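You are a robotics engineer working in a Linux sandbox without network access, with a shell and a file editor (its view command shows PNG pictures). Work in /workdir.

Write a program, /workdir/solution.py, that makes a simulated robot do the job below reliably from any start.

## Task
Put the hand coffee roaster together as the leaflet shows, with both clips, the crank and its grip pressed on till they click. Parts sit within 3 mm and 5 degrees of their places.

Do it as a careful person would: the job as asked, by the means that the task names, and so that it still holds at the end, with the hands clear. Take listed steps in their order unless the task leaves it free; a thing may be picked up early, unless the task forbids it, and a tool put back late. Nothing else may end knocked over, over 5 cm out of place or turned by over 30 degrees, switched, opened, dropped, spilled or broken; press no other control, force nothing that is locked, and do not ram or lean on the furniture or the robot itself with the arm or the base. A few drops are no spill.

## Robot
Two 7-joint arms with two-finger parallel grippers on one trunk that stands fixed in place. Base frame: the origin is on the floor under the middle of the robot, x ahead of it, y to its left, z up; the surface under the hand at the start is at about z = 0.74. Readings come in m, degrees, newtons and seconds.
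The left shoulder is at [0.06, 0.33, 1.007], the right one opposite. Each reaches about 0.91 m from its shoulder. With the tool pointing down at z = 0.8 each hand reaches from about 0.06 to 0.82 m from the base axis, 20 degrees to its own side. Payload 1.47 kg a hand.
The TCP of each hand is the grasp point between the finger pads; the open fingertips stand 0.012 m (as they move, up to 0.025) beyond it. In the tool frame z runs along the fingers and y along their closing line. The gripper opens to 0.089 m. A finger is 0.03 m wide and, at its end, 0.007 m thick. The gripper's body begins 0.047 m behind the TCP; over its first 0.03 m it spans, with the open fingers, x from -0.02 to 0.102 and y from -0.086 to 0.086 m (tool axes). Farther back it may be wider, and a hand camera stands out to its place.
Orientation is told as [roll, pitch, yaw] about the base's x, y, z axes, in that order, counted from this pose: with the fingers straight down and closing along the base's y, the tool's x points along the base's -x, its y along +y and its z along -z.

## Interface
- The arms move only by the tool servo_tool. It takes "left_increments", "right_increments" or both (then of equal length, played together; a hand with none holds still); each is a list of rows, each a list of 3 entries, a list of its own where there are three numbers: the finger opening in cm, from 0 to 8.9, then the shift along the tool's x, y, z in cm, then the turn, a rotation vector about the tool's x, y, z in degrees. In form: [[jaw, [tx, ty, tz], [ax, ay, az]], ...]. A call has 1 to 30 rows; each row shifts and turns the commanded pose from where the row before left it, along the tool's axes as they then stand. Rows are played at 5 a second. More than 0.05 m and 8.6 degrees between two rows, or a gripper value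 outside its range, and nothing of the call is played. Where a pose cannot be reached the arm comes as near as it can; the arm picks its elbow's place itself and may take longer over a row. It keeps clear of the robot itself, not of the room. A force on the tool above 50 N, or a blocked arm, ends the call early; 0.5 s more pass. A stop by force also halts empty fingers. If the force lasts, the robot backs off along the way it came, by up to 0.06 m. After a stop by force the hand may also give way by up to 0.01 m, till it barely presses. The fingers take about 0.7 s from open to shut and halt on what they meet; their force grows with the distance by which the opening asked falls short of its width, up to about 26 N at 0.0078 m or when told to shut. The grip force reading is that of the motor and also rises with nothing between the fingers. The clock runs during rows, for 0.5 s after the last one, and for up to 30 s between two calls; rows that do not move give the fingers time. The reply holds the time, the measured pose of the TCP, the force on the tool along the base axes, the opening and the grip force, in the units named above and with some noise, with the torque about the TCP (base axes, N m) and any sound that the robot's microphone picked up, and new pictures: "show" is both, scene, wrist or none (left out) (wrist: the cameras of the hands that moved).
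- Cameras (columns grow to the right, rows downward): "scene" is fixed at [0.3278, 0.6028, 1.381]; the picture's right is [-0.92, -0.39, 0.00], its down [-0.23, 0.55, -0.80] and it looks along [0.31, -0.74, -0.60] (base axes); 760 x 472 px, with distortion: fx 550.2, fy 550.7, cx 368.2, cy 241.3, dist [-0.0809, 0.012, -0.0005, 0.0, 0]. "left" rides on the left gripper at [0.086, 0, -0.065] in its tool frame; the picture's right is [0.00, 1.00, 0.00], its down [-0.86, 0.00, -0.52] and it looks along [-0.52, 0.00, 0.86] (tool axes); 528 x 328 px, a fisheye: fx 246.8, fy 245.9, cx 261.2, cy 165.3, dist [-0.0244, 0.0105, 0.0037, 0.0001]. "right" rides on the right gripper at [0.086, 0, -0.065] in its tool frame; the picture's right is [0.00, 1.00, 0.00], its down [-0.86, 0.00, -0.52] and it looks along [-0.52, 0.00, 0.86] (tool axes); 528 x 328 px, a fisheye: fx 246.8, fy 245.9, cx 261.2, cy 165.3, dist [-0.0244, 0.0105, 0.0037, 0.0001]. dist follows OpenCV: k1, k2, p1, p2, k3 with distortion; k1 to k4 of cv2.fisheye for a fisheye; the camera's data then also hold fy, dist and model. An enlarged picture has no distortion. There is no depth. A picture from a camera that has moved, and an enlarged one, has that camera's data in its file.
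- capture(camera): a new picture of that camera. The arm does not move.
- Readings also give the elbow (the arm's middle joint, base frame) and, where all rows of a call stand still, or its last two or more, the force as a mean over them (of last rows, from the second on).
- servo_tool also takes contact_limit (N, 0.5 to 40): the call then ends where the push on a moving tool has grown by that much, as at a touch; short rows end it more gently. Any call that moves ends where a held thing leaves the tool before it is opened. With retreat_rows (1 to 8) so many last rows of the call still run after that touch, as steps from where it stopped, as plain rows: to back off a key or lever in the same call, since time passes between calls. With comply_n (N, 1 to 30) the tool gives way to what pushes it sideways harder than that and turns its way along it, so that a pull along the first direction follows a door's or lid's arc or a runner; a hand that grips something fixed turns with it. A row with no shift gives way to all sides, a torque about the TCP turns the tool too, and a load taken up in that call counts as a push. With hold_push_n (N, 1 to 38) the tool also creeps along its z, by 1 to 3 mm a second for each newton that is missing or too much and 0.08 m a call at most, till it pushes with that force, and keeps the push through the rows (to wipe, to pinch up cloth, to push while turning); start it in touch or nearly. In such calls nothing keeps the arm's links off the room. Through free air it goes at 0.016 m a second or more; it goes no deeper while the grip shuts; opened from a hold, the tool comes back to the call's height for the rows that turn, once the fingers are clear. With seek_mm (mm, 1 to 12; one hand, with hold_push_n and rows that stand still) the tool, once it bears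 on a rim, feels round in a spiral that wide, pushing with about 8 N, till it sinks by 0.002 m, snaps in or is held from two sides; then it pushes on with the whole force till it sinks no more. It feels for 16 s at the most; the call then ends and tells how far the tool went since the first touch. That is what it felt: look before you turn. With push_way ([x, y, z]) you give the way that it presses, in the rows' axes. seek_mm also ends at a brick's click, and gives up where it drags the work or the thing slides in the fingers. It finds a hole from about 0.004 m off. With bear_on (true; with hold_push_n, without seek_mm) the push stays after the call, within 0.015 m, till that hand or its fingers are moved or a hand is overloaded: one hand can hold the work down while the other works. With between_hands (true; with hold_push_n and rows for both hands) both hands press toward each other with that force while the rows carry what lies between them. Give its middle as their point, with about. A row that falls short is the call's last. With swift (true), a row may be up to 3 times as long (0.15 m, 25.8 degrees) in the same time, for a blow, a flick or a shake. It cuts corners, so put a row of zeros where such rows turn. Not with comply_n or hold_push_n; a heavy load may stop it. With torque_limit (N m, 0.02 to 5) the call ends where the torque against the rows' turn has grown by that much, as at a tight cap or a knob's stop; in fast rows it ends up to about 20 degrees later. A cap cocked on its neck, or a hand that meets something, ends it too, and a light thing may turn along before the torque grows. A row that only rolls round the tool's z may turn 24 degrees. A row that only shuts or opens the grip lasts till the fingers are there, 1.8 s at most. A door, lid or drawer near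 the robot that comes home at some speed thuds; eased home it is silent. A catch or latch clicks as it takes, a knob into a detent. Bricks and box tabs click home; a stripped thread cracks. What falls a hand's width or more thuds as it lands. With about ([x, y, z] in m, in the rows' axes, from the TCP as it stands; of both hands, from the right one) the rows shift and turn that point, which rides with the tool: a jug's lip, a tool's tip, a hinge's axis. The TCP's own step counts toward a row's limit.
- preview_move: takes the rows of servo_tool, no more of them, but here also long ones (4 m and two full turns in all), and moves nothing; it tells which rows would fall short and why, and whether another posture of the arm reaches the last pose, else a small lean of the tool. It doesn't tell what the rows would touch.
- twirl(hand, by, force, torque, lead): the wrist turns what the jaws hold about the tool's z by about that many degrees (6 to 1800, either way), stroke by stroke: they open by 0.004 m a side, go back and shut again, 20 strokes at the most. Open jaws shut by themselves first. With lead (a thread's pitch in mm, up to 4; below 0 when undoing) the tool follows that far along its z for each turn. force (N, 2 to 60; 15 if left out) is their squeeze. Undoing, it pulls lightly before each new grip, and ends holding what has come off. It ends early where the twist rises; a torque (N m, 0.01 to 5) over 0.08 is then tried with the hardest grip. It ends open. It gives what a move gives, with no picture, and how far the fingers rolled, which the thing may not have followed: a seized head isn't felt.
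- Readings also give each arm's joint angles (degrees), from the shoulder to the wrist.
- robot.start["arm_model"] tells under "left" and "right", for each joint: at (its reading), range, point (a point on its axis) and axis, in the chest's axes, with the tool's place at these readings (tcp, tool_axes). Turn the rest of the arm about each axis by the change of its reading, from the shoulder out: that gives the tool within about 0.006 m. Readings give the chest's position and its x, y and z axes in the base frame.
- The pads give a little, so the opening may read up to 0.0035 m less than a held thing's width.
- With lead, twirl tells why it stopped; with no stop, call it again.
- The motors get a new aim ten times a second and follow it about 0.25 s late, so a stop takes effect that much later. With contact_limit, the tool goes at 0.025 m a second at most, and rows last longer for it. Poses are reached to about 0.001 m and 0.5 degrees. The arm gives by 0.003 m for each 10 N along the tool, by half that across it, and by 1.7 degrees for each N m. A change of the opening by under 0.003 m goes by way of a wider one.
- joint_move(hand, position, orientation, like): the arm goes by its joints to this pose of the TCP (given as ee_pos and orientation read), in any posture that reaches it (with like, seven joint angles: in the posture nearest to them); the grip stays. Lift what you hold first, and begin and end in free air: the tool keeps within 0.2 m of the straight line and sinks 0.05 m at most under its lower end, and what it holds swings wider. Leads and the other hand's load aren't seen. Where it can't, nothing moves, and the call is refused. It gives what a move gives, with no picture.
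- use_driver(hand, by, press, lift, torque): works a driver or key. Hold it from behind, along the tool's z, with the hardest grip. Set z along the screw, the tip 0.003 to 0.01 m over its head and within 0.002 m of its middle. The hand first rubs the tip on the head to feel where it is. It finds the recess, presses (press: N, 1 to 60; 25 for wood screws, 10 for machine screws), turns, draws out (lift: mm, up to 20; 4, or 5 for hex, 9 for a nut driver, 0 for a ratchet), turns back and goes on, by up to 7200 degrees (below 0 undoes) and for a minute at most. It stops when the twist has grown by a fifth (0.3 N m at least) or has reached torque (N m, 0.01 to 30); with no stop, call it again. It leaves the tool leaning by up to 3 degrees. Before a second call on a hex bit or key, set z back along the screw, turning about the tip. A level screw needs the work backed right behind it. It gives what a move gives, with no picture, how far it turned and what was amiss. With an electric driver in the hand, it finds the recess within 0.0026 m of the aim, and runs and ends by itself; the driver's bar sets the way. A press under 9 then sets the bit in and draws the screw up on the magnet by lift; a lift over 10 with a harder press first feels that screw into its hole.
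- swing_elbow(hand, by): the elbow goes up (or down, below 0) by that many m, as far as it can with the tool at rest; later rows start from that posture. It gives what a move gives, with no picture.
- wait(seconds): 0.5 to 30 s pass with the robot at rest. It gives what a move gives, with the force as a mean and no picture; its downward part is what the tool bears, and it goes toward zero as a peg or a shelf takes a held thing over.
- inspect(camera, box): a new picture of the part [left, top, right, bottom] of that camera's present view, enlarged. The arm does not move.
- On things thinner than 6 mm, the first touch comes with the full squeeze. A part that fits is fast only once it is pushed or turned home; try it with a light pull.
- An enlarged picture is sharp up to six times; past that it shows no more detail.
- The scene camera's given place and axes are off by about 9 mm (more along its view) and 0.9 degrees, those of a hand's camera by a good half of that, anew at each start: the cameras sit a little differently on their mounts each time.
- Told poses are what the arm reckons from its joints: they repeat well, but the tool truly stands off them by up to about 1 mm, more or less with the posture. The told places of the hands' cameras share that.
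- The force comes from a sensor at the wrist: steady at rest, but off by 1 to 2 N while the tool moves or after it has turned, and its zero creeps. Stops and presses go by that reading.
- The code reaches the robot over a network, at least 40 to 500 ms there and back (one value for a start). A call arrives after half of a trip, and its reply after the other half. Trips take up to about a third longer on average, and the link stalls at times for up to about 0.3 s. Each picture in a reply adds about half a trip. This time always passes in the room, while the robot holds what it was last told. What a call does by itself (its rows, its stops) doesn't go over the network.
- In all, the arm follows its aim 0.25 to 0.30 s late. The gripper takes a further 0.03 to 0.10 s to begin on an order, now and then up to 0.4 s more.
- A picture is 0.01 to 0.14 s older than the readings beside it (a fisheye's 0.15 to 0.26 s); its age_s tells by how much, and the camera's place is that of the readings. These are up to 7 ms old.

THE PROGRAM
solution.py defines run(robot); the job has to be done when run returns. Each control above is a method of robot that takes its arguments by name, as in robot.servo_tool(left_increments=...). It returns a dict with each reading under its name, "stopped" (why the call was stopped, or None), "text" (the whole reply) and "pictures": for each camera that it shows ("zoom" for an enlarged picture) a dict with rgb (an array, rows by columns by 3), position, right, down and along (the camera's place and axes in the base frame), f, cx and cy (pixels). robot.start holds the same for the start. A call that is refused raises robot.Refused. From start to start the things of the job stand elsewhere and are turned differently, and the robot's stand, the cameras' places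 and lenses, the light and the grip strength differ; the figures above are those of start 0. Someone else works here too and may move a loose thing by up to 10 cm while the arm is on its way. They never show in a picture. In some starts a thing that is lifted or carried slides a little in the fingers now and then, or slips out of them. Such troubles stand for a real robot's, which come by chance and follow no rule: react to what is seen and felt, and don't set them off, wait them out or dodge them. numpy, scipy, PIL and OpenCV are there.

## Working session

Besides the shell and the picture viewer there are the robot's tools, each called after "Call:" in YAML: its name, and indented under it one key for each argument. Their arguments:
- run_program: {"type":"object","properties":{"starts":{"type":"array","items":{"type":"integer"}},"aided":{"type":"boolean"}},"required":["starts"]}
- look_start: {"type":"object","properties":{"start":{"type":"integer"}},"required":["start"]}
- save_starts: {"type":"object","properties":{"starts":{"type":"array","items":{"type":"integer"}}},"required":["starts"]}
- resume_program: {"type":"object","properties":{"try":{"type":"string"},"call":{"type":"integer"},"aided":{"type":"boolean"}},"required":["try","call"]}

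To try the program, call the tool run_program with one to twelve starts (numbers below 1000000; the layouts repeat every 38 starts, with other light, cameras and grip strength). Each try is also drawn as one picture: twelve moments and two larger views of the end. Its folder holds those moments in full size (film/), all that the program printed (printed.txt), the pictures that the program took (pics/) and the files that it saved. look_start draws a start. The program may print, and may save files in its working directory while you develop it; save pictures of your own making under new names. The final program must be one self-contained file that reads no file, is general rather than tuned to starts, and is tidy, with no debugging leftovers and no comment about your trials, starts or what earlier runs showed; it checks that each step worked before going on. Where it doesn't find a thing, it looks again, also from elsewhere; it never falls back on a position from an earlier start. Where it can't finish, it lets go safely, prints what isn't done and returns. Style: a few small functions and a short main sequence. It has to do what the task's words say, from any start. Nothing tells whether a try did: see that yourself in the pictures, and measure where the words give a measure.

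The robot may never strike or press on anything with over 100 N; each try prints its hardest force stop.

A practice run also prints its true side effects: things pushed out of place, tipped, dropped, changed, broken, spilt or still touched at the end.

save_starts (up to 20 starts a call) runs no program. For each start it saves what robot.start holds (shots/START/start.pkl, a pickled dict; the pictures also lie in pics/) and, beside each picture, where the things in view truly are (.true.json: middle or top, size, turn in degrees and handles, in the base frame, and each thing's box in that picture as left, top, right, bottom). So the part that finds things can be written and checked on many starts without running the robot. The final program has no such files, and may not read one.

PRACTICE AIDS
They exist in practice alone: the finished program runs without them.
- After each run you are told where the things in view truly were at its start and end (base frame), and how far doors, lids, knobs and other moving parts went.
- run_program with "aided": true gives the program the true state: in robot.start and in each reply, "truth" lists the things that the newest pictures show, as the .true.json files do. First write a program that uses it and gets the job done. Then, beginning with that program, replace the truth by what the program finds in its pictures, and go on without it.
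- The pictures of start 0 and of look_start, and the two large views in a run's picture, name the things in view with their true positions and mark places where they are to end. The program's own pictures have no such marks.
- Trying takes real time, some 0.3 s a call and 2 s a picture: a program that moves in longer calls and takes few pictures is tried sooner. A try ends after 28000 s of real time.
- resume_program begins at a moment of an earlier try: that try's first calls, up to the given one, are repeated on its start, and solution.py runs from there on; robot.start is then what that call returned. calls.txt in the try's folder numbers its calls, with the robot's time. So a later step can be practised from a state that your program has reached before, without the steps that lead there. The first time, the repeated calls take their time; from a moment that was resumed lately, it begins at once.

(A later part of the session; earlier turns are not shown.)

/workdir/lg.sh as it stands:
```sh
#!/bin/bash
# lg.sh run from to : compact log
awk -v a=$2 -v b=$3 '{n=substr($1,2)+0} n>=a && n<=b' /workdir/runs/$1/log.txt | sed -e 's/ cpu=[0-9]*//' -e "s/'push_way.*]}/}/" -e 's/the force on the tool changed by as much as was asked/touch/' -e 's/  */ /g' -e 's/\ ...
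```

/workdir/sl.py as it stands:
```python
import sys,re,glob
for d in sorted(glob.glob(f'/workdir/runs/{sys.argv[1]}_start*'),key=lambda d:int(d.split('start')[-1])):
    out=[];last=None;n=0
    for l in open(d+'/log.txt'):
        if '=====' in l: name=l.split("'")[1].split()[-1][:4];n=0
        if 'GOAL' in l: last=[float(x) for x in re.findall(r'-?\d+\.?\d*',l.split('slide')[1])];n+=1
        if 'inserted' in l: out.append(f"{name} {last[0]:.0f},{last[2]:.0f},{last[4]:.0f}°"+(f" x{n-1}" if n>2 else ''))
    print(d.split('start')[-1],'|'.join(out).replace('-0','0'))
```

Call:
run_program:
  starts: [0,1,2,3,5,6,7,8,9,10,11,12]
  aided: true

```text
start 0: the program did not end by itself; ended at 100 s after 40 calls; force stops 0; side effects: none; picture: runs/014_start0/film.png
truly, at the start (base frame, m): iron roaster base middle [0.61, -0.096, 0.754], turned 91.0 degrees; chaff pan middle [0.746, -0.062, 0.751], turned -22.0 degrees; brass burner cup middle [0.472, -0.098, 0.754], turned -12.0 degrees; felt wick pad middle [0.528, 0.187, 0.748], turned 85.0 degrees; black flame ring middle [0.551, 0.097, 0.747], turned 18.0 degrees; snuffer lid middle [0.869, 0.187, 0.751], turned 18.0 degrees; copper wind shield middle [0.648, 0.056, 0.772], turned -59.0 degrees; red drum stand middle [0.713, 0.095, 0.802], turned -59.0 degrees; brass bearing block middle [0.569, -0.345, 0.748], turned -121.0 degrees; copper wind shield middle [0.68, 0.075, 0.772], turned -59.0 degrees; red drum stand middle [0.746, 0.114, 0.802], turned -59.0 degrees; brass bearing block middle [0.472, 0.027, 0.748], turned 167.0 degrees; pierced steel drum middle [0.775, -0.262, 0.773], turned 164.0 degrees; black keeper clip middle [0.516, -0.23, 0.749], turned -34.0 degrees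; black keeper clip middle [0.681, -0.359, 0.749], turned 55.0 degrees; roaster crank middle [0.387, -0.085, 0.753], turned 52.0 degrees
truly, at the end (base frame, m): iron roaster base middle [0.61, -0.096, 0.754], turned 91.0 degrees; chaff pan middle [0.746, -0.062, 0.751], turned -22.0 degrees; brass burner cup middle [0.472, -0.098, 0.754], turned -12.0 degrees; felt wick pad middle [0.528, 0.187, 0.748], turned 85.0 degrees; black flame ring middle [0.551, 0.097, 0.747], turned 18.0 degrees; snuffer lid middle [0.869, 0.187, 0.751], turned 18.0 degrees; copper wind shield middle [0.648, 0.056, 0.772], turned -59.0 degrees; red drum stand middle [0.713, 0.095, 0.802], turned -59.0 degrees; brass bearing block middle [0.569, -0.345, 0.748], turned -121.0 degrees; copper wind shield middle [0.68, 0.075, 0.772], turned -59.0 degrees; red drum stand middle [0.746, 0.114, 0.802], turned -59.0 degrees; brass bearing block middle [0.472, 0.027, 0.748], turned 167.0 degrees; pierced steel drum middle [0.775, -0.262, 0.773], turned 164.0 degrees; black keeper clip middle [0.516, -0.23, 0.749], turned -34.0 degrees; black keeper clip middle [0.681, -0.359, 0.749], turned 55.0 degrees; roaster crank middle [0.387, -0.085, 0.753], turned 52.0 degrees

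start 1: the program ran to its end; ended at 1341 s after 593 calls; force stops 0; side effects: none; picture: runs/014_start1/film.png
truly, at the start (base frame, m): iron roaster base middle [0.529, -0.045, 0.754], turned 0.0 degrees; chaff pan middle [0.759, 0.05, 0.751], turned 167.0 degrees; brass burner cup middle [0.407, 0.068, 0.754], turned 133.0 degrees; felt wick pad middle [0.517, 0.082, 0.748], turned -169.0 degrees; black flame ring middle [0.677, -0.043, 0.747], turned -107.0 degrees; snuffer lid middle [0.547, 0.152, 0.751], turned 155.0 degrees; copper wind shield middle [0.67, 0.186, 0.772], turned -98.0 degrees; red drum stand middle [0.745, 0.176, 0.802], turned -98.0 degrees; brass bearing block middle [0.588, -0.28, 0.748], turned -121.0 degrees; copper wind shield middle [0.707, 0.181, 0.772], turned -98.0 degrees; red drum stand middle [0.783, 0.17, 0.802], turned -98.0 degrees; brass bearing block middle [0.544, -0.208, 0.748], turned 144.0 degrees; pierced steel drum middle [0.764, -0.23, 0.773], turned 165.0 degrees; black keeper clip middle [0.375, -0.263, 0.749], turned -117.0 degrees; black keeper clip middle [0.644, -0.167, 0.749], turned -72.0 degrees; roaster crank middle [0.43, -0.186, 0.753], turned 43.0 degrees
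truly, at the end (base frame, m): iron roaster base middle [0.491, -0.05, 0.754], turned -100.0 degrees; chaff pan middle [0.491, -0.051, 0.761], turned 80.0 degrees; brass burner cup middle [0.491, -0.05, 0.768], turned 123.0 degrees; felt wick pad middle [0.49, -0.05, 0.766], turned 166.0 degrees; black flame ring middle [0.491, -0.05, 0.783], turned -87.0 degrees; snuffer lid middle [0.491, -0.05, 0.794], turned 130.0 degrees; copper wind shield middle [0.526, -0.057, 0.776], turned -100.0 degrees; red drum stand middle [0.502, 0.011, 0.806], turned 170.0 degrees; brass bearing block middle [0.48, -0.111, 0.846], turned 170.0 degrees; copper wind shield middle [0.456, -0.043, 0.776], turned -100.0 degrees; red drum stand middle [0.48, -0.112, 0.806], turned 170.0 degrees; brass bearing block middle [0.502, 0.011, 0.846], turned 170.0 degrees; pierced steel drum middle [0.489, -0.059, 0.847], turned 170.0 degrees; black keeper clip middle [0.502, 0.011, 0.863], turned -10.0 degrees; black keeper clip middle [0.48, -0.112, 0.863], turned -10.0 degrees; roaster crank middle [0.475, -0.14, 0.829], turned -9.0 degrees

start 2: the program did not end by itself; ended at 49 s after 27 calls; force stops 0; side effects: none; picture: runs/014_start2/film.png
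truly, at the start (base frame, m): iron roaster base middle [0.633, 0.041, 0.754], turned 177.0 degrees; chaff pan middle [0.794, -0.005, 0.751], turned -12.0 degrees; brass burner cup middle [0.493, 0.057, 0.754], turned -175.0 degrees; felt wick pad middle [0.692, 0.127, 0.748], turned 79.0 degrees; black flame ring middle [0.511, 0.323, 0.747], turned 36.0 degrees; snuffer lid middle [0.587, 0.331, 0.751], turned 86.0 degrees; copper wind shield middle [0.643, 0.24, 0.772], turned -98.0 degrees; red drum stand middle [0.718, 0.229, 0.802], turned -98.0 degrees; brass bearing block middle [0.499, 0.202, 0.748], turned -19.0 degrees; copper wind shield middle [0.68, 0.234, 0.772], turned -98.0 degrees; red drum stand middle [0.756, 0.223, 0.802], turned -98.0 degrees; brass bearing block middle [0.699, -0.151, 0.748], turned -119.0 degrees; pierced steel drum middle [0.791, -0.159, 0.773], turned 158.0 degrees; black keeper clip middle [0.579, -0.171, 0.749], turned 53.0 degrees; black keeper clip middle [0.44, -0.137, 0.749], turned -3.0 degrees; roaster crank middle [0.666, -0.1, 0.753], turned -176.0 degrees
truly, at the end (base frame, m): iron roaster base middle [0.633, 0.041, 0.754], turned 177.0 degrees; chaff pan middle [0.794, -0.005, 0.751], turned -12.0 degrees; brass burner cup middle [0.493, 0.057, 0.754], turned -175.0 degrees; felt wick pad middle [0.692, 0.127, 0.748], turned 79.0 degrees; black flame ring middle [0.511, 0.323, 0.747], turned 36.0 degrees; snuffer lid middle [0.587, 0.331, 0.751], turned 86.0 degrees; copper wind shield middle [0.643, 0.24, 0.772], turned -98.0 degrees; red drum stand middle [0.718, 0.229, 0.802], turned -98.0 degrees; brass bearing block middle [0.499, 0.202, 0.748], turned -19.0 degrees; copper wind shield middle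 [0.68, 0.234, 0.772], turned -98.0 degrees; red drum stand middle [0.756, 0.223, 0.802], turned -98.0 degrees; brass bearing block middle [0.699, -0.151, 0.748], turned -119.0 degrees; pierced steel drum middle [0.791, -0.159, 0.773], turned 158.0 degrees; black keeper clip middle [0.579, -0.171, 0.749], turned 53.0 degrees; black keeper clip middle [0.44, -0.137, 0.749], turned -3.0 degrees; roaster crank middle [0.666, -0.1, 0.753], turned -176.0 degrees

start 3: the program ran to its end; ended at 1663 s after 733 calls; force stops 0; side effects: none; picture: runs/014_start3/film.png
truly, at the start (base frame, m): iron roaster base middle [0.498, 0.005, 0.754], turned -177.0 degrees; chaff pan middle [0.66, 0.028, 0.751], turned -88.0 degrees; brass burner cup middle [0.374, 0.339, 0.754], turned -169.0 degrees; felt wick pad middle [0.354, 0.211, 0.748], turned -124.0 degrees; black flame ring middle [0.447, 0.146, 0.747], turned 125.0 degrees; snuffer lid middle [0.724, 0.15, 0.751], turned 171.0 degrees; copper wind shield middle [0.623, 0.287, 0.772], turned -98.0 degrees; red drum stand middle [0.698, 0.276, 0.802], turned -98.0 degrees; brass bearing block middle [0.457, -0.1, 0.748], turned 52.0 degrees; copper wind shield middle [0.661, 0.281, 0.772], turned -98.0 degrees; red drum stand middle [0.736, 0.27, 0.802], turned -98.0 degrees; brass bearing block middle [0.581, 0.09, 0.748], turned -73.0 degrees; pierced steel drum middle [0.711, -0.178, 0.773], turned -175.0 degrees; black keeper clip middle [0.561, -0.211, 0.749], turned -22.0 degrees; black keeper clip middle [0.465, -0.163, 0.749], turned -41.0 degrees; roaster crank middle [0.564, -0.08, 0.753], turned 169.0 degrees
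truly, at the end (base frame, m): iron roaster base middle [0.47, 0.02, 0.754], turned -90.0 degrees; chaff pan middle [0.471, 0.02, 0.761], turned -90.0 degrees; brass burner cup middle [0.47, 0.02, 0.768], turned 87.0 degrees; felt wick pad middle [0.47, 0.021, 0.766], turned -140.0 degrees; black flame ring middle [0.47, 0.02, 0.783], turned 140.0 degrees; snuffer lid middle [0.47, 0.019, 0.794], turned 156.0 degrees; copper wind shield middle [0.506, 0.02, 0.776], turned -90.0 degrees; red drum stand middle [0.47, 0.082, 0.806], turned 0.0 degrees; brass bearing block middle [0.47, 0.083, 0.846], turned -180.0 degrees; copper wind shield middle [0.435, 0.019, 0.776], turned -90.0 degrees; red drum stand middle [0.471, -0.042, 0.806], turned 180.0 degrees; brass bearing block middle [0.47, -0.042, 0.846], turned 0.0 degrees; pierced steel drum middle [0.47, 0.013, 0.847], turned -180.0 degrees; black keeper clip middle [0.471, -0.043, 0.863], turned -1.0 degrees; black keeper clip middle [0.47, 0.083, 0.863], turned 0.0 degrees; roaster crank middle [0.47, -0.069, 0.829], turned 2.0 degrees
419 the wind shield stops 10 mm short of its seat
the drum may stay 2 mm off the middle

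start 5: the program did not end by itself; ended at 79 s after 34 calls; force stops 0; side effects: none; picture: runs/014_start5/film.png
truly, at the start (base frame, m): iron roaster base middle [0.466, 0.103, 0.754], turned 60.0 degrees; chaff pan middle [0.694, 0.044, 0.751], turned 74.0 degrees; brass burner cup middle [0.5, -0.095, 0.754], turned 50.0 degrees; felt wick pad middle [0.669, 0.297, 0.748], turned 3.0 degrees; black flame ring middle [0.544, 0.245, 0.747], turned -115.0 degrees; snuffer lid middle [0.628, 0.243, 0.751], turned 4.0 degrees; copper wind shield middle [0.686, 0.199, 0.772], turned -88.0 degrees; red drum stand middle [0.762, 0.201, 0.802], turned -88.0 degrees; brass bearing block middle [0.44, -0.186, 0.748], turned -158.0 degrees; copper wind shield middle [0.724, 0.2, 0.772], turned -88.0 degrees; red drum stand middle [0.8, 0.202, 0.802], turned -88.0 degrees; brass bearing block middle [0.567, -0.2, 0.748], turned -171.0 degrees; pierced steel drum middle [0.755, -0.144, 0.773], turned -174.0 degrees; black keeper clip middle [0.619, 0.12, 0.749], turned 65.0 degrees; black keeper clip middle [0.504, -0.026, 0.749], turned 89.0 degrees; roaster crank middle [0.662, -0.103, 0.753], turned -43.0 degrees
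truly, at the end (base frame, m): iron roaster base middle [0.466, 0.103, 0.754], turned 60.0 degrees; chaff pan middle [0.694, 0.044, 0.751], turned 74.0 degrees; brass burner cup middle [0.5, -0.095, 0.754], turned 50.0 degrees; felt wick pad middle [0.669, 0.297, 0.748], turned 3.0 degrees; black flame ring middle [0.544, 0.245, 0.747], turned -115.0 degrees; snuffer lid middle [0.628, 0.243, 0.751], turned 4.0 degrees; copper wind shield middle [0.686, 0.199, 0.772], turned -88.0 degrees; red drum stand middle [0.762, 0.201, 0.802], turned -88.0 degrees; brass bearing block middle [0.44, -0.186, 0.748], turned -158.0 degrees; copper wind shield middle [0.724, 0.2, 0.772], turned -88.0 degrees; red drum stand middle [0.8, 0.202, 0.802], turned -88.0 degrees; brass bearing block middle [0.567, -0.2, 0.748], turned -171.0 degrees; pierced steel drum middle [0.755, -0.144, 0.773], turned -174.0 degrees; black keeper clip middle [0.619, 0.12, 0.749], turned 65.0 degrees; black keeper clip middle [0.504, -0.026, 0.749], turned 89.0 degrees; roaster crank middle [0.662, -0.103, 0.753], turned -43.0 degrees

start 6: the program ran to its end; ended at 2695 s after 887 calls; force stops 0; side effects: none; picture: runs/014_start6/film.png
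truly, at the start (base frame, m): iron roaster base middle [0.538, -0.102, 0.754], turned -91.0 degrees; chaff pan middle [0.365, 0.083, 0.751], turned 129.0 degrees; brass burner cup middle [0.509, 0.085, 0.754], turned 148.0 degrees; felt wick pad middle [0.584, 0.096, 0.748], turned 9.0 degrees; black flame ring middle [0.801, 0.182, 0.747], turned -87.0 degrees; snuffer lid middle [0.662, 0.16, 0.751], turned -161.0 degrees; copper wind shield middle [0.639, 0.062, 0.772], turned -86.0 degrees; red drum stand middle [0.715, 0.067, 0.802], turned -86.0 degrees; brass bearing block middle [0.566, -0.241, 0.748], turned 129.0 degrees; copper wind shield middle [0.677, 0.065, 0.772], turned -86.0 degrees; red drum stand middle [0.753, 0.07, 0.802], turned -86.0 degrees; brass bearing block middle [0.431, -0.13, 0.748], turned 25.0 degrees; pierced steel drum middle [0.682, -0.294, 0.773], turned -141.0 degrees; black keeper clip middle [0.333, -0.105, 0.749], turned -164.0 degrees; black keeper clip middle [0.428, -0.05, 0.749], turned -100.0 degrees; roaster crank middle [0.696, -0.092, 0.753], turned -113.0 degrees
truly, at the end (base frame, m): iron roaster base middle [0.538, -0.102, 0.754], turned -91.0 degrees; chaff pan middle [0.537, -0.102, 0.761], turned 89.0 degrees; brass burner cup middle [0.537, -0.102, 0.768], turned -149.0 degrees; felt wick pad middle [0.536, -0.102, 0.766], turned -6.0 degrees; black flame ring middle [0.537, -0.102, 0.783], turned -88.0 degrees; snuffer lid middle [0.537, -0.102, 0.794], turned 161.0 degrees; copper wind shield middle [0.574, -0.104, 0.776], turned -92.0 degrees; red drum stand middle [0.54, -0.04, 0.806], turned -1.0 degrees; brass bearing block middle [0.537, -0.164, 0.846], turned 179.0 degrees; copper wind shield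 middle [0.503, -0.101, 0.776], turned -91.0 degrees; red drum stand middle [0.537, -0.164, 0.806], turned 179.0 degrees; brass bearing block middle [0.54, -0.04, 0.846], turned 179.0 degrees; pierced steel drum middle [0.539, -0.111, 0.847], turned 179.0 degrees; black keeper clip middle [0.54, -0.04, 0.863], turned 179.0 degrees; black keeper clip middle [0.537, -0.164, 0.863], turned -2.0 degrees; roaster crank middle [0.648, -0.011, 0.765], turned -56.0 degrees
468 the fingers hold 0 mm instead of 44 mm
548 the crank has slipped out of the fingers
609 the crank is lost
616 the fingers do not get at the crank
671 the crank is lost
727 the crank is lost
782 the crank is lost
830 the crank is lost
886 the crank is lost
Stopped, as the crank is lost. Not fitted: crank, grip

start 7: the program ran to its end; ended at 1320 s after 600 calls; force stops 0; side effects: none; picture: runs/014_start7/film.png
truly, at the start (base frame, m): iron roaster base middle [0.489, 0.001, 0.754], turned 15.0 degrees; chaff pan middle [0.752, -0.012, 0.751], turned -84.0 degrees; brass burner cup middle [0.319, 0.174, 0.754], turned 165.0 degrees; felt wick pad middle [0.61, 0.154, 0.748], turned 14.0 degrees; black flame ring middle [0.625, -0.021, 0.747], turned -54.0 degrees; snuffer lid middle [0.616, 0.066, 0.751], turned -136.0 degrees; copper wind shield middle [0.685, 0.216, 0.772], turned -87.0 degrees; red drum stand middle [0.761, 0.22, 0.802], turned -87.0 degrees; brass bearing block middle [0.516, 0.121, 0.748], turned 12.0 degrees; copper wind shield middle [0.723, 0.218, 0.772], turned -87.0 degrees; red drum stand middle [0.799, 0.222, 0.802], turned -87.0 degrees; brass bearing block middle [0.539, -0.144, 0.748], turned -137.0 degrees; pierced steel drum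 middle [0.786, -0.174, 0.773], turned 180.0 degrees; black keeper clip middle [0.607, -0.093, 0.749], turned -176.0 degrees; black keeper clip middle [0.669, -0.189, 0.749], turned -65.0 degrees; roaster crank middle [0.466, -0.153, 0.753], turned 6.0 degrees
truly, at the end (base frame, m): iron roaster base middle [0.46, -0.01, 0.754], turned -100.0 degrees; chaff pan middle [0.46, -0.011, 0.761], turned -100.0 degrees; brass burner cup middle [0.461, -0.011, 0.768], turned 170.0 degrees; felt wick pad middle [0.459, -0.01, 0.766], turned -10.0 degrees; black flame ring middle [0.46, -0.011, 0.783], turned -34.0 degrees; snuffer lid middle [0.461, -0.011, 0.794], turned -162.0 degrees; copper wind shield middle [0.495, -0.017, 0.776], turned -100.0 degrees; red drum stand middle [0.471, 0.05, 0.806], turned 170.0 degrees; brass bearing block middle [0.471, 0.051, 0.846], turned -10.0 degrees; copper wind shield middle [0.425, -0.004, 0.776], turned -100.0 degrees; red drum stand middle [0.449, -0.072, 0.806], turned 170.0 degrees; brass bearing block middle [0.449, -0.072, 0.846], turned 170.0 degrees; pierced steel drum middle [0.459, -0.018, 0.847], turned 170.0 degrees; black keeper clip middle [0.471, 0.051, 0.863], turned 169.0 degrees; black keeper clip middle [0.449, -0.073, 0.863], turned -11.0 degrees; roaster crank middle [0.443, -0.099, 0.829], turned 169.0 degrees

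start 8: the program ran to its end; ended at 1780 s after 736 calls; force stops 0; side effects: none; picture: runs/014_start8/film.png
truly, at the start (base frame, m): iron roaster base middle [0.568, -0.036, 0.754], turned -78.0 degrees; chaff pan middle [0.706, 0.038, 0.751], turned 28.0 degrees; brass burner cup middle [0.528, 0.146, 0.754], turned -123.0 degrees; felt wick pad middle [0.316, 0.108, 0.748], turned 13.0 degrees; black flame ring middle [0.389, 0.306, 0.747], turned 111.0 degrees; snuffer lid middle [0.381, 0.002, 0.751], turned -176.0 degrees; copper wind shield middle [0.597, 0.165, 0.772], turned -90.0 degrees; red drum stand middle [0.673, 0.165, 0.802], turned -90.0 degrees; brass bearing block middle [0.321, -0.119, 0.748], turned -164.0 degrees; copper wind shield middle [0.635, 0.165, 0.772], turned -90.0 degrees; red drum stand middle [0.711, 0.165, 0.802], turned -90.0 degrees; brass bearing block middle [0.375, -0.12, 0.748], turned 142.0 degrees; pierced steel drum middle [0.734, -0.188, 0.773], turned 177.0 degrees; black keeper clip middle [0.494, -0.226, 0.749], turned 22.0 degrees; black keeper clip middle [0.445, -0.087, 0.749], turned 93.0 degrees; roaster crank middle [0.516, -0.168, 0.753], turned -49.0 degrees
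truly, at the end (base frame, m): iron roaster base middle [0.551, -0.01, 0.754], turned -100.0 degrees; chaff pan middle [0.55, -0.011, 0.761], turned 80.0 degrees; brass burner cup middle [0.55, -0.011, 0.768], turned -154.0 degrees; felt wick pad middle [0.549, -0.011, 0.766], turned -23.0 degrees; black flame ring middle [0.549, -0.011, 0.783], turned 85.0 degrees; snuffer lid middle [0.549, -0.01, 0.794], turned 174.0 degrees; copper wind shield middle [0.585, -0.017, 0.776], turned -100.0 degrees; red drum stand middle [0.561, 0.051, 0.806], turned 170.0 degrees; brass bearing block middle [0.561, 0.051, 0.846], turned -9.0 degrees; copper wind shield middle [0.515, -0.005, 0.776], turned -100.0 degrees; red drum stand middle [0.54, -0.072, 0.806], turned -10.0 degrees; brass bearing block middle [0.54, -0.072, 0.846], turned 170.0 degrees; pierced steel drum middle [0.55, -0.018, 0.847], turned 170.0 degrees; black keeper clip middle [0.54, -0.072, 0.863], turned -10.0 degrees; black keeper clip middle [0.561, 0.051, 0.863], turned 170.0 degrees; roaster crank middle [0.536, -0.1, 0.829], turned 168.0 degrees
219 the burner cup has slipped out of the fingers
469 the bearing block has slipped out of the fingers

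start 9: the program did not end by itself; ended at 53 s after 27 calls; force stops 0; side effects: none; picture: runs/014_start9/film.png
truly, at the start (base frame, m): iron roaster base middle [0.538, 0.038, 0.754], turned -80.0 degrees; chaff pan middle [0.668, 0.049, 0.751], turned 87.0 degrees; brass burner cup middle [0.337, -0.038, 0.754], turned 108.0 degrees; felt wick pad middle [0.549, 0.261, 0.748], turned 64.0 degrees; black flame ring middle [0.537, 0.171, 0.747], turned 64.0 degrees; snuffer lid middle [0.741, 0.017, 0.751], turned 133.0 degrees; copper wind shield middle [0.616, 0.254, 0.772], turned -107.0 degrees; red drum stand middle [0.689, 0.232, 0.802], turned -107.0 degrees; brass bearing block middle [0.523, -0.1, 0.748], turned 68.0 degrees; copper wind shield middle [0.653, 0.243, 0.772], turned -107.0 degrees; red drum stand middle [0.725, 0.22, 0.802], turned -107.0 degrees; brass bearing block middle [0.433, 0.07, 0.748], turned 6.0 degrees; pierced steel drum middle [0.718, -0.104, 0.773], turned -176.0 degrees; black keeper clip middle [0.611, -0.13, 0.749], turned -15.0 degrees; black keeper clip middle [0.392, -0.071, 0.749], turned 81.0 degrees; roaster crank middle [0.392, -0.152, 0.753], turned 10.0 degrees
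truly, at the end (base frame, m): iron roaster base middle [0.538, 0.038, 0.754], turned -80.0 degrees; chaff pan middle [0.668, 0.049, 0.751], turned 87.0 degrees; brass burner cup middle [0.337, -0.038, 0.754], turned 108.0 degrees; felt wick pad middle [0.549, 0.261, 0.748], turned 64.0 degrees; black flame ring middle [0.537, 0.171, 0.747], turned 64.0 degrees; snuffer lid middle [0.741, 0.017, 0.751], turned 133.0 degrees; copper wind shield middle [0.616, 0.254, 0.772], turned -107.0 degrees; red drum stand middle [0.689, 0.232, 0.802], turned -107.0 degrees; brass bearing block middle [0.523, -0.1, 0.748], turned 68.0 degrees; copper wind shield middle [0.653, 0.243, 0.772], turned -107.0 degrees; red drum stand middle [0.725, 0.22, 0.802], turned -107.0 degrees; brass bearing block middle [0.433, 0.07, 0.748], turned 6.0 degrees; pierced steel drum middle [0.718, -0.104, 0.773], turned -176.0 degrees; black keeper clip middle [0.611, -0.13, 0.749], turned -15.0 degrees; black keeper clip middle [0.392, -0.071, 0.749], turned 81.0 degrees; roaster crank middle [0.392, -0.152, 0.753], turned 10.0 degrees

start 10: the program ran to its end; ended at 1362 s after 685 calls; force stops 0; side effects: none; picture: runs/014_start10/film.png
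truly, at the start (base frame, m): iron roaster base middle [0.561, -0.066, 0.754], turned -96.0 degrees; chaff pan middle [0.664, -0.037, 0.751], turned -91.0 degrees; brass burner cup middle [0.397, 0.053, 0.754], turned -112.0 degrees; felt wick pad middle [0.437, -0.107, 0.748], turned -173.0 degrees; black flame ring middle [0.447, -0.042, 0.747], turned -15.0 degrees; snuffer lid middle [0.837, 0.206, 0.751], turned -153.0 degrees; copper wind shield middle [0.555, 0.186, 0.772], turned -100.0 degrees; red drum stand middle [0.629, 0.173, 0.802], turned -100.0 degrees; brass bearing block middle [0.681, 0.046, 0.748], turned 95.0 degrees; copper wind shield middle [0.592, 0.179, 0.772], turned -100.0 degrees; red drum stand middle [0.667, 0.166, 0.802], turned -100.0 degrees; brass bearing block middle [0.529, -0.217, 0.748], turned 177.0 degrees; pierced steel drum middle [0.73, -0.219, 0.773], turned 180.0 degrees; black keeper clip middle [0.641, -0.181, 0.749], turned -178.0 degrees; black keeper clip middle [0.446, -0.294, 0.749], turned 164.0 degrees; roaster crank middle [0.735, 0.042, 0.753], turned 124.0 degrees
truly, at the end (base frame, m): iron roaster base middle [0.561, -0.066, 0.754], turned -96.0 degrees; chaff pan middle [0.562, -0.065, 0.761], turned -96.0 degrees; brass burner cup middle [0.563, -0.064, 0.768], turned 117.0 degrees; felt wick pad middle [0.438, -0.115, 0.748], turned -171.0 degrees; black flame ring middle [0.447, -0.042, 0.747], turned -15.0 degrees; snuffer lid middle [0.837, 0.206, 0.751], turned -153.0 degrees; copper wind shield middle [0.555, 0.186, 0.772], turned -100.0 degrees; red drum stand middle [0.629, 0.173, 0.802], turned -100.0 degrees; brass bearing block middle [0.681, 0.046, 0.748], turned 95.0 degrees; copper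 wind shield middle [0.592, 0.179, 0.772], turned -100.0 degrees; red drum stand middle [0.667, 0.166, 0.802], turned -100.0 degrees; brass bearing block middle [0.529, -0.217, 0.748], turned 177.0 degrees; pierced steel drum middle [0.73, -0.219, 0.773], turned 180.0 degrees; black keeper clip middle [0.641, -0.181, 0.749], turned -178.0 degrees; black keeper clip middle [0.446, -0.294, 0.749], turned 164.0 degrees; roaster crank middle [0.735, 0.042, 0.753], turned 124.0 degrees
150 the fingers hold 0 mm instead of 44 mm
281 the wick stops 7 mm short of its seat
337 the wick stops 6 mm short of its seat
412 the wick stops 8 mm short of its seat
468 the wick stops 9 mm short of its seat
543 the wick stops 6 mm short of its seat
599 the wick stops 5 mm short of its seat
674 the wick stops 12 mm short of its seat
676 refused: it found no way there; nothing moved
Stopped, as refused: it found no way there; nothing moved. Not fitted: wick, flame ring, snuffer lid, stand, stand, wind shield, wind shield, bearing block, bearing block, drum, clip, clip, crank, grip

start 11: the program ran to its end; ended at 1568 s after 587 calls; force stops 0; side effects: none; picture: runs/014_start11/film.png
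truly, at the start (base frame, m): iron roaster base middle [0.57, 0.044, 0.754], turned -89.0 degrees; chaff pan middle [0.671, 0.052, 0.751], turned -89.0 degrees; brass burner cup middle [0.461, 0.227, 0.754], turned -109.0 degrees; felt wick pad middle [0.309, 0.159, 0.748], turned -6.0 degrees; black flame ring middle [0.454, 0.338, 0.747], turned 94.0 degrees; snuffer lid middle [0.468, -0.035, 0.751], turned -103.0 degrees; copper wind shield middle [0.63, 0.261, 0.772], turned -92.0 degrees; red drum stand middle [0.706, 0.259, 0.802], turned -92.0 degrees; brass bearing block middle [0.548, 0.169, 0.748], turned 138.0 degrees; copper wind shield middle [0.668, 0.26, 0.772], turned -92.0 degrees; red drum stand middle [0.744, 0.258, 0.802], turned -92.0 degrees; brass bearing block middle [0.411, 0.128, 0.748], turned -36.0 degrees; pierced steel drum middle [0.698, -0.158, 0.773], turned -153.0 degrees; black keeper clip middle [0.757, 0.046, 0.749], turned -101.0 degrees; black keeper clip middle [0.583, -0.202, 0.749], turned -170.0 degrees; roaster crank middle [0.577, -0.11, 0.753], turned 90.0 degrees
truly, at the end (base frame, m): iron roaster base middle [0.57, 0.044, 0.754], turned -89.0 degrees; chaff pan middle [0.57, 0.044, 0.761], turned -88.0 degrees; brass burner cup middle [0.57, 0.044, 0.768], turned 168.0 degrees; felt wick pad middle [0.568, 0.043, 0.766], turned -34.0 degrees; black flame ring middle [0.57, 0.043, 0.783], turned 51.0 degrees; snuffer lid middle [0.57, 0.044, 0.794], turned -102.0 degrees; copper wind shield middle [0.606, 0.044, 0.776], turned -88.0 degrees; red drum stand middle [0.569, 0.106, 0.806], turned -179.0 degrees; brass bearing block middle [0.572, -0.018, 0.846], turned 1.0 degrees; copper wind shield middle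 [0.535, 0.043, 0.776], turned -88.0 degrees; red drum stand middle [0.572, -0.018, 0.806], turned 2.0 degrees; brass bearing block middle [0.569, 0.106, 0.846], turned -179.0 degrees; pierced steel drum middle [0.571, 0.035, 0.847], turned -179.0 degrees; black keeper clip middle [0.572, -0.018, 0.863], turned 2.0 degrees; black keeper clip middle [0.569, 0.106, 0.863], turned -179.0 degrees; roaster crank middle [0.576, -0.086, 0.749], turned 115.0 degrees
472 the crank has slipped out of the fingers
502 the fingers do not get at the crank
516 the fingers do not get at the crank
530 the fingers do not get at the crank
544 the fingers do not get at the crank
558 the fingers do not get at the crank
572 the fingers do not get at the crank
586 the fingers do not get at the crank
Stopped, as the fingers do not get at the crank. Not fitted: crank, grip

start 12: the program did not end by itself; ended at 98 s after 40 calls; force stops 0; side effects: none; picture: runs/014_start12/film.png
truly, at the start (base frame, m): iron roaster base middle [0.578, -0.011, 0.754], turned -4.0 degrees; chaff pan middle [0.715, 0.043, 0.751], turned 95.0 degrees; brass burner cup middle [0.391, 0.246, 0.754], turned -63.0 degrees; felt wick pad middle [0.692, 0.328, 0.748], turned 101.0 degrees; black flame ring middle [0.581, 0.105, 0.747], turned 45.0 degrees; snuffer lid middle [0.478, 0.288, 0.751], turned 109.0 degrees; copper wind shield middle [0.655, 0.192, 0.772], turned -86.0 degrees; red drum stand middle [0.731, 0.198, 0.802], turned -86.0 degrees; brass bearing block middle [0.572, 0.188, 0.748], turned 95.0 degrees; copper wind shield middle [0.693, 0.195, 0.772], turned -86.0 degrees; red drum stand middle [0.769, 0.2, 0.802], turned -86.0 degrees; brass bearing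 block middle [0.691, -0.151, 0.748], turned 164.0 degrees; pierced steel drum middle [0.775, -0.137, 0.773], turned -173.0 degrees; black keeper clip middle [0.597, -0.246, 0.749], turned -162.0 degrees; black keeper clip middle [0.441, -0.022, 0.749], turned 170.0 degrees; roaster crank middle [0.473, -0.186, 0.753], turned 71.0 degrees
truly, at the end (base frame, m): iron roaster base middle [0.578, -0.011, 0.754], turned -4.0 degrees; chaff pan middle [0.715, 0.043, 0.751], turned 95.0 degrees; brass burner cup middle [0.391, 0.246, 0.754], turned -63.0 degrees; felt wick pad middle [0.692, 0.328, 0.748], turned 101.0 degrees; black flame ring middle [0.581, 0.105, 0.747], turned 45.0 degrees; snuffer lid middle [0.478, 0.288, 0.751], turned 109.0 degrees; copper wind shield middle [0.655, 0.192, 0.772], turned -86.0 degrees; red drum stand middle [0.731, 0.198, 0.802], turned -86.0 degrees; brass bearing block middle [0.572, 0.188, 0.748], turned 95.0 degrees; copper wind shield middle [0.693, 0.195, 0.772], turned -86.0 degrees; red drum stand middle [0.769, 0.2, 0.802], turned -86.0 degrees; brass bearing block middle [0.691, -0.151, 0.748], turned 164.0 degrees; pierced steel drum middle [0.775, -0.137, 0.773], turned -173.0 degrees; black keeper clip middle [0.597, -0.246, 0.749], turned -162.0 degrees; black keeper clip middle [0.441, -0.022, 0.749], turned 170.0 degrees; roaster crank middle [0.473, -0.186, 0.753], turned 71.0 degrees
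```

```bash
cd /workdir; cat runs/014_start0/printed.txt | head; tail -2 runs/014_start2/log.txt | cut -c1-200; dmesg 2>/dev/null | tail -5; free -m; cat /sys/fs/cgroup/memory.events /sys/fs/cgroup/memory.max /sys/fs/cgroup/memory.peak 2>/dev/null; python3 sl.py 014; python3 judge.py 014; tail -qn1 runs/014_start*/log.txt | cut -c1-60
```

```text
[24 t=45 cpu=6] servo r 9  p [ 620.   -84.5 1051.4] [ 0.2 -0.1  3.5] F [0.1 0.2 0.3] gap 89.0 0.1 q [  19.   29.    8.   64.   -4.   87. -158.]  
[26 t=48 cpu=6] servo r 12  p [ 363.4 -101.7 1049. ] [ 0.2  0.  17.2] F [0.1 0.1 0. ] gap 89.0 0.1 q [  22.  -20.   12.  123.    4.   76. -164.]  
               total        used        free      shared  buff/cache   available
Mem:            3984         354        3316          13         549        3630
Swap:              0           0           0
0 
1 pan 1,0,0°|cup 0,0,0°|wick 0,-1,0°|ring 1,-1,-2°|lid 1,-1,0°|stan 1,0,0°|stan 1,0,1°|shie 0,-1,0° x2|shie 0,-2,-1° x2|bloc 0,0,1°|bloc -1,-1,0°|drum 0,0,0°|clip -1,-1,2°|clip -1,0,1°|cran 1,-1,-1°|grip 0,0,3°
2 
3 pan 0,1,0°|cup 1,-1,0°|wick 1,-1,0°|ring 0,1,0°|lid 0,-1,0°|stan -1,-2,0°|stan 1,-1,0°|shie 0,0,0°|shie 2,6,0° x10|bloc -1,-1,0°|bloc -1,1,-2° x3|drum -1,1,0°|clip 1,0,-2°|clip 0,1,-2°|cran -3,3,2°|grip 0,0,0°
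5 
6 pan 0,0,0°|cup 0,0,0°|wick 0,-2,2°|ring -3,6,0°|lid 0,-1,3°|stan 1,0,0°|stan -3,2,0°|shie 1,-1,0°|shie 1,0,0°|bloc 2,0,0°|bloc 1,0,-2°|drum 0,0,0°|clip 2,2,-3°|clip 1,1,-3°
7 pan 0,0,0°|cup 0,-2,0°|wick 0,0,0°|ring 0,-1,0°|lid 1,-1,0°|stan 0,-1,0° x2|stan 0,-1,0°|shie 0,-1,0°|shie 0,0,0°|bloc 0,-1,0°|bloc 0,-1,2°|drum -1,0,0°|clip 1,-1,0°|clip 0,0,-4°|cran 0,1,0°|grip -1,-1,2°
8 pan -2,2,1°|cup 0,1,0°|wick -1,1,1°|ring 2,6,0°|lid 0,-1,0°|stan 0,0,-1° x2|stan -2,0,0°|shie 0,0,0° x4|shie 0,2,-1°|bloc -1,0,0°|bloc -1,0,0° x5|drum 0,2,0°|clip -1,2,0°|clip 0,1,0°|cran -2,2,2°|grip -1,1,1°
9 
10 pan 1,0,0°|cup -5,3,5° x5
11 pan -1,0,0°|cup 0,-1,2°|wick 1,0,0°|ring 0,-1,0°|lid -1,-2,3°|stan 1,-1,0°|stan 0,-1,0°|shie 1,3,0° x2|shie 0,0,0° x2|bloc 1,-1,0°|bloc 1,-1,0°|drum 0,0,0°|clip 0,2,-1° x2|clip 3,0,1°
12 
 1 pan 1.0 cup 0.0 pad 1.1 ring 0.0 lid 0.5 stand 0.2 stand 1.0 shiel 0.9 shiel 0.9 block 0.2 block 0.2 drum 0.7 clip 0.6 clip 1.1 crank 0.2
 3 pan 1.0 cup 0.0 pad 1.1 ring 0.0 lid 1.1 stand 0.0 stand 1.0 shiel 0.6 shiel 1.1 block 1.0 block 0.0 drum 1.7 clip 1.5 clip 1.1 crank 2.2
 6 pan 1.0 cup 1.0 pad 2.1 ring 1.0 lid 1.1 stand 0.9 stand 0.1 shiel 1.5 shiel 0.5 block 0.1 block 0.9 drum 1.2 clip 1.0 clip 0.5 crank 223.0!
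 7 pan 1.0 cup 1.4 pad 1.1 ring 1.0 lid 1.5 stand 1.1 stand 1.0 shiel 0.9 shiel 0.2 block 0.2 block 1.0 drum 0.8 clip 0.6 clip 2.0 crank 1.4
 8 pan 1.4 cup 1.4 pad 2.3 ring 2.2 lid 2.1 stand 0.8 stand 1.0 shiel 1.2 shiel 1.6 block 0.8 block 1.0 drum 0.8 clip 1.1 clip 0.9 crank 0.9
10 pan 1.4 cup 2.8! pad 133.6! ring 121.9! lid 389.9! stand 187.7! stand 197.3! shiel 250.0! shiel 248.8! block 158.2! block 135.0! drum 234.9! clip 152.3! clip 228.8! crank 281.0!
11 pan 0.0 cup 0.0 pad 2.3 ring 1.0 lid 0.5 stand 0.1 stand 0.9 shiel 0.9 shiel 0.5 block 0.9 block 0.1 drum 0.9 clip 1.0 clip 0.5 crank 89.0!
[40 t=99 cpu=30]   APP 5 find rack 3 views 0.57 at [698.   8
[593 t=1341 cpu=242] END
[685 t=1362 cpu=301] END
[587 t=1568 cpu=423] END
[40 t=98 cpu=31]   APP 5 find rack 3 views 0.58 at [714.2 19
[26 t=48 cpu=6] servo r 12  p [ 363.4 -101.7 1049. ] [ 0.2  
[733 t=1663 cpu=286] END
[34 t=79 cpu=19]   APP 2 find base 3 views 0.42 at [462.8 10
[887 t=2694 cpu=3533] END
[600 t=1320 cpu=244] END
[736 t=1780 cpu=277] END
[26 t=53 cpu=6] servo r 12  p [ 363.2 -101.3 1049.3] [-0.2  
```

```bash
cd /workdir && W=140 ./lg.sh 014_start10 140 250 | grep -E "APP|REG.*(align|check)|LOCATE|TRUE|plan|TROUBLE|cl: 3.5|astray|corr" | grep -v "APP.* find" | cut -c1-125; grep corr runs/014_start10/log.txt
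```

```text
[142 t=410] REG 73 check_seated chaff pan 1 moved [-0.2 0.4 -0.1 -0.1 -0.2 -0. ] at [561.3 -65.5 760.9] sup 0.65
[142 t=410] astray [-0.3 -0.3 0. ]
[142 t=410] TRUE chaff pan minus believed [-0.3 0.5 0. ] tilt 0 yaw -96 -96
[142 t=410] plan burner cup right w 44 grasp [-0. -0. 33.8 -0. -0. -90. ] posture [434.6 36.2 -93.6]
[146 t=426] APP 74 confirm burner cup 1 views 0.51 at [397.2 53.3 753.6] up 1.00 moved [-0.3 0.4 -0.4]
[150 t=431] TROUBLE close_on<pick_up<take<fit_part : the fingers hold 0 mm instead of 44 mm
[152 t=434] LOCATE base [561.5 -65.8 754. ] true [(array([561., -66., 754.]), 0)]
[158 t=448] APP 75 locate base 3 views 0.48 at [561.9 -65.7 755.8] up 1.00 moved [0.4 0.1 -0.4]
[158 t=448] TRUE base minus believed [-0.9 -0.3 0.5] tilt 0 yaw -96 -96
[158 t=448] LOCATE burner cup [397.2 53.3 753.6] true [(array([324., 25., 754.]), 0)]
[166 t=471] APP 76 locate burner cup 3 views 0.00 at [405.5 53.1 753.6] up 1.00 moved [8.4 -0.2 0. ]
[166 t=471] TRUE burner cup minus believed [-0.2 0. -0.2] tilt 0 yaw -134 -180
[166 t=471] plan burner cup right w 44 grasp [10.2 2.7 -4. -20.9 158.8 3.7] posture [396.3 42.5 50.1]
[169 t=509] APP 84 confirm burner cup 1 views 0.49 at [324.6 25. 753.9] up -1.00 moved [0.4 0. -0.3]
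[179 t=529] TRUE burner cup minus believed [0. 12. 0.1] tilt 90 yaw -86 -85
[179 t=529] plan burner cup left w 44 grasp [-0. -8.9 40.4 23.5 -23.5 87.8] posture [344.7 59. 154. ]
[184 t=551] APP 85 confirm burner cup 1 views 0.32 at [361.1 9.1 761.9] up 0.00 moved [1.1 9.1 -0. ]
[196 t=579] REG 87 align burner cup 1 moved [-0.5 0.1 0.8 -0. 1. 0. ] at [561.6 -66.1 798.6] sup 0.63
[199 t=582] REG 89 align burner cup 1 moved [3.3 -0.6 0.3 0.1 1.6 0. ] at [565.8 -66.7 776.6] sup 0.53
[201 t=586] servo l 8 {cl: 3.5} p [548.7 -63.6 800.5] [0. -31.5 -6.3] F [-0.1 0.2 -0.3] gap 43.5 27.9 STOP stopped in row 6 (
[204 t=587] REG 91 align burner cup 1 moved [-0.4 -0. 0.7 0.4 5.1 -0. ] at [559.2 -65.3 777.8] sup 0.57
[206 t=591] servo l 7 {cl: 3.5} p [552.9 -62.6 800.4] [-0.1 -35.3 -6.2] F [-0.5 0.2 0.3] gap 43.5 27.8 STOP stopped in row 5 
[209 t=592] REG 93 align burner cup 1 moved [3.1 -0.3 -0.4 0.2 4. 0. ] at [565.5 -63.9 776.6] sup 0.43
[211 t=596] servo l 7 {cl: 3.5} p [547.6 -65.9 800.1] [0.1 -33.9 -6.3] F [-0.3 -0.1 0.2] gap 43.5 27.6 STOP stopped in row 6 
[214 t=598] REG 95 align burner cup 1 moved [0.3 0.2 0.8 0.6 6.3 0. ] at [557.2 -67.8 777.9] sup 0.56
[216 t=601] servo l 7 {cl: 3.5} p [551.9 -64.2 799.6] [0.1 -36.8 -6.4] F [0. -0.2 -0.1] gap 43.5 27.6 STOP stopped in row 4 (
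[219 t=602] REG 97 align burner cup 1 moved [3.6 -0.5 -0.1 0.2 4.9 -0. ] at [566.2 -66.4 776.7] sup 0.48
[221 t=607] servo l 8 {cl: 3.5} p [549.7 -63. 794.8] [0.3 -35.1 -6.5] F [1. 0.1 0.5] gap 43.5 27.4 STOP stopped in row 8 (lef
[225 t=610] REG 99 check_seated burner cup 1 moved [1. 1.1 0.2 -0.1 -0.2 0. ] at [562.8 -64.9 767.8] sup 0.34
[225 t=610] astray [-1.2 0.9 0. ]
[225 t=610] TRUE burner cup minus believed [-2.8 0.9 0.4] tilt 180 yaw 119 -96
[225 t=610] plan wick right w 32.8 grasp [0. -0. 34.9 -0. -0. -150. ] posture [362.3 30.3 -105.5]
[229 t=625] APP 100 confirm wick 1 views 0.49 at [437.7 -107.9 748.2] up 1.00 moved [0.2 -0.2 -0.2]
[240 t=645] REG 102 align wick 1 moved [-0.3 1. -0.9 -0. -0.1 0. ] at [563.8 -66.1 814.4] sup 0.54
[243 t=648] REG 104 align wick 1 moved [-0.1 0.3 0.3 0.7 0.3 -0. ] at [559.3 -64.9 795.1] sup 0.68
[245 t=652] servo r 7 {cl: 3.5} p [560.9 -64.9 816.1] [0. 0.6 114. ] F [-0.1 -0.2 0.2] gap 32.5 27.9 STOP stopped in row 5 (r
[248 t=654] REG 106 align wick 1 moved [-0.2 0.5 0.2 2.2 1. 0. ] at [561.9 -66.3 793.4] sup 0.62
[250 t=657] servo r 7 {cl: 3.5} p [560.1 -61.7 816.5] [0.2 2.6 113.5] F [-0.1 0.3 0.2] gap 32.5 27.9 STOP stopped in row 5 (r
[120 t=372 cpu=129]   corr [[-1.29, 3.16, -1.04, 0.12, 0.06, -0.4], [-0.32, -0.98, 6.51, 0.13, 0.06, -0.45]] base [561.3 -65.4 740. ] -96.24559077056655
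```

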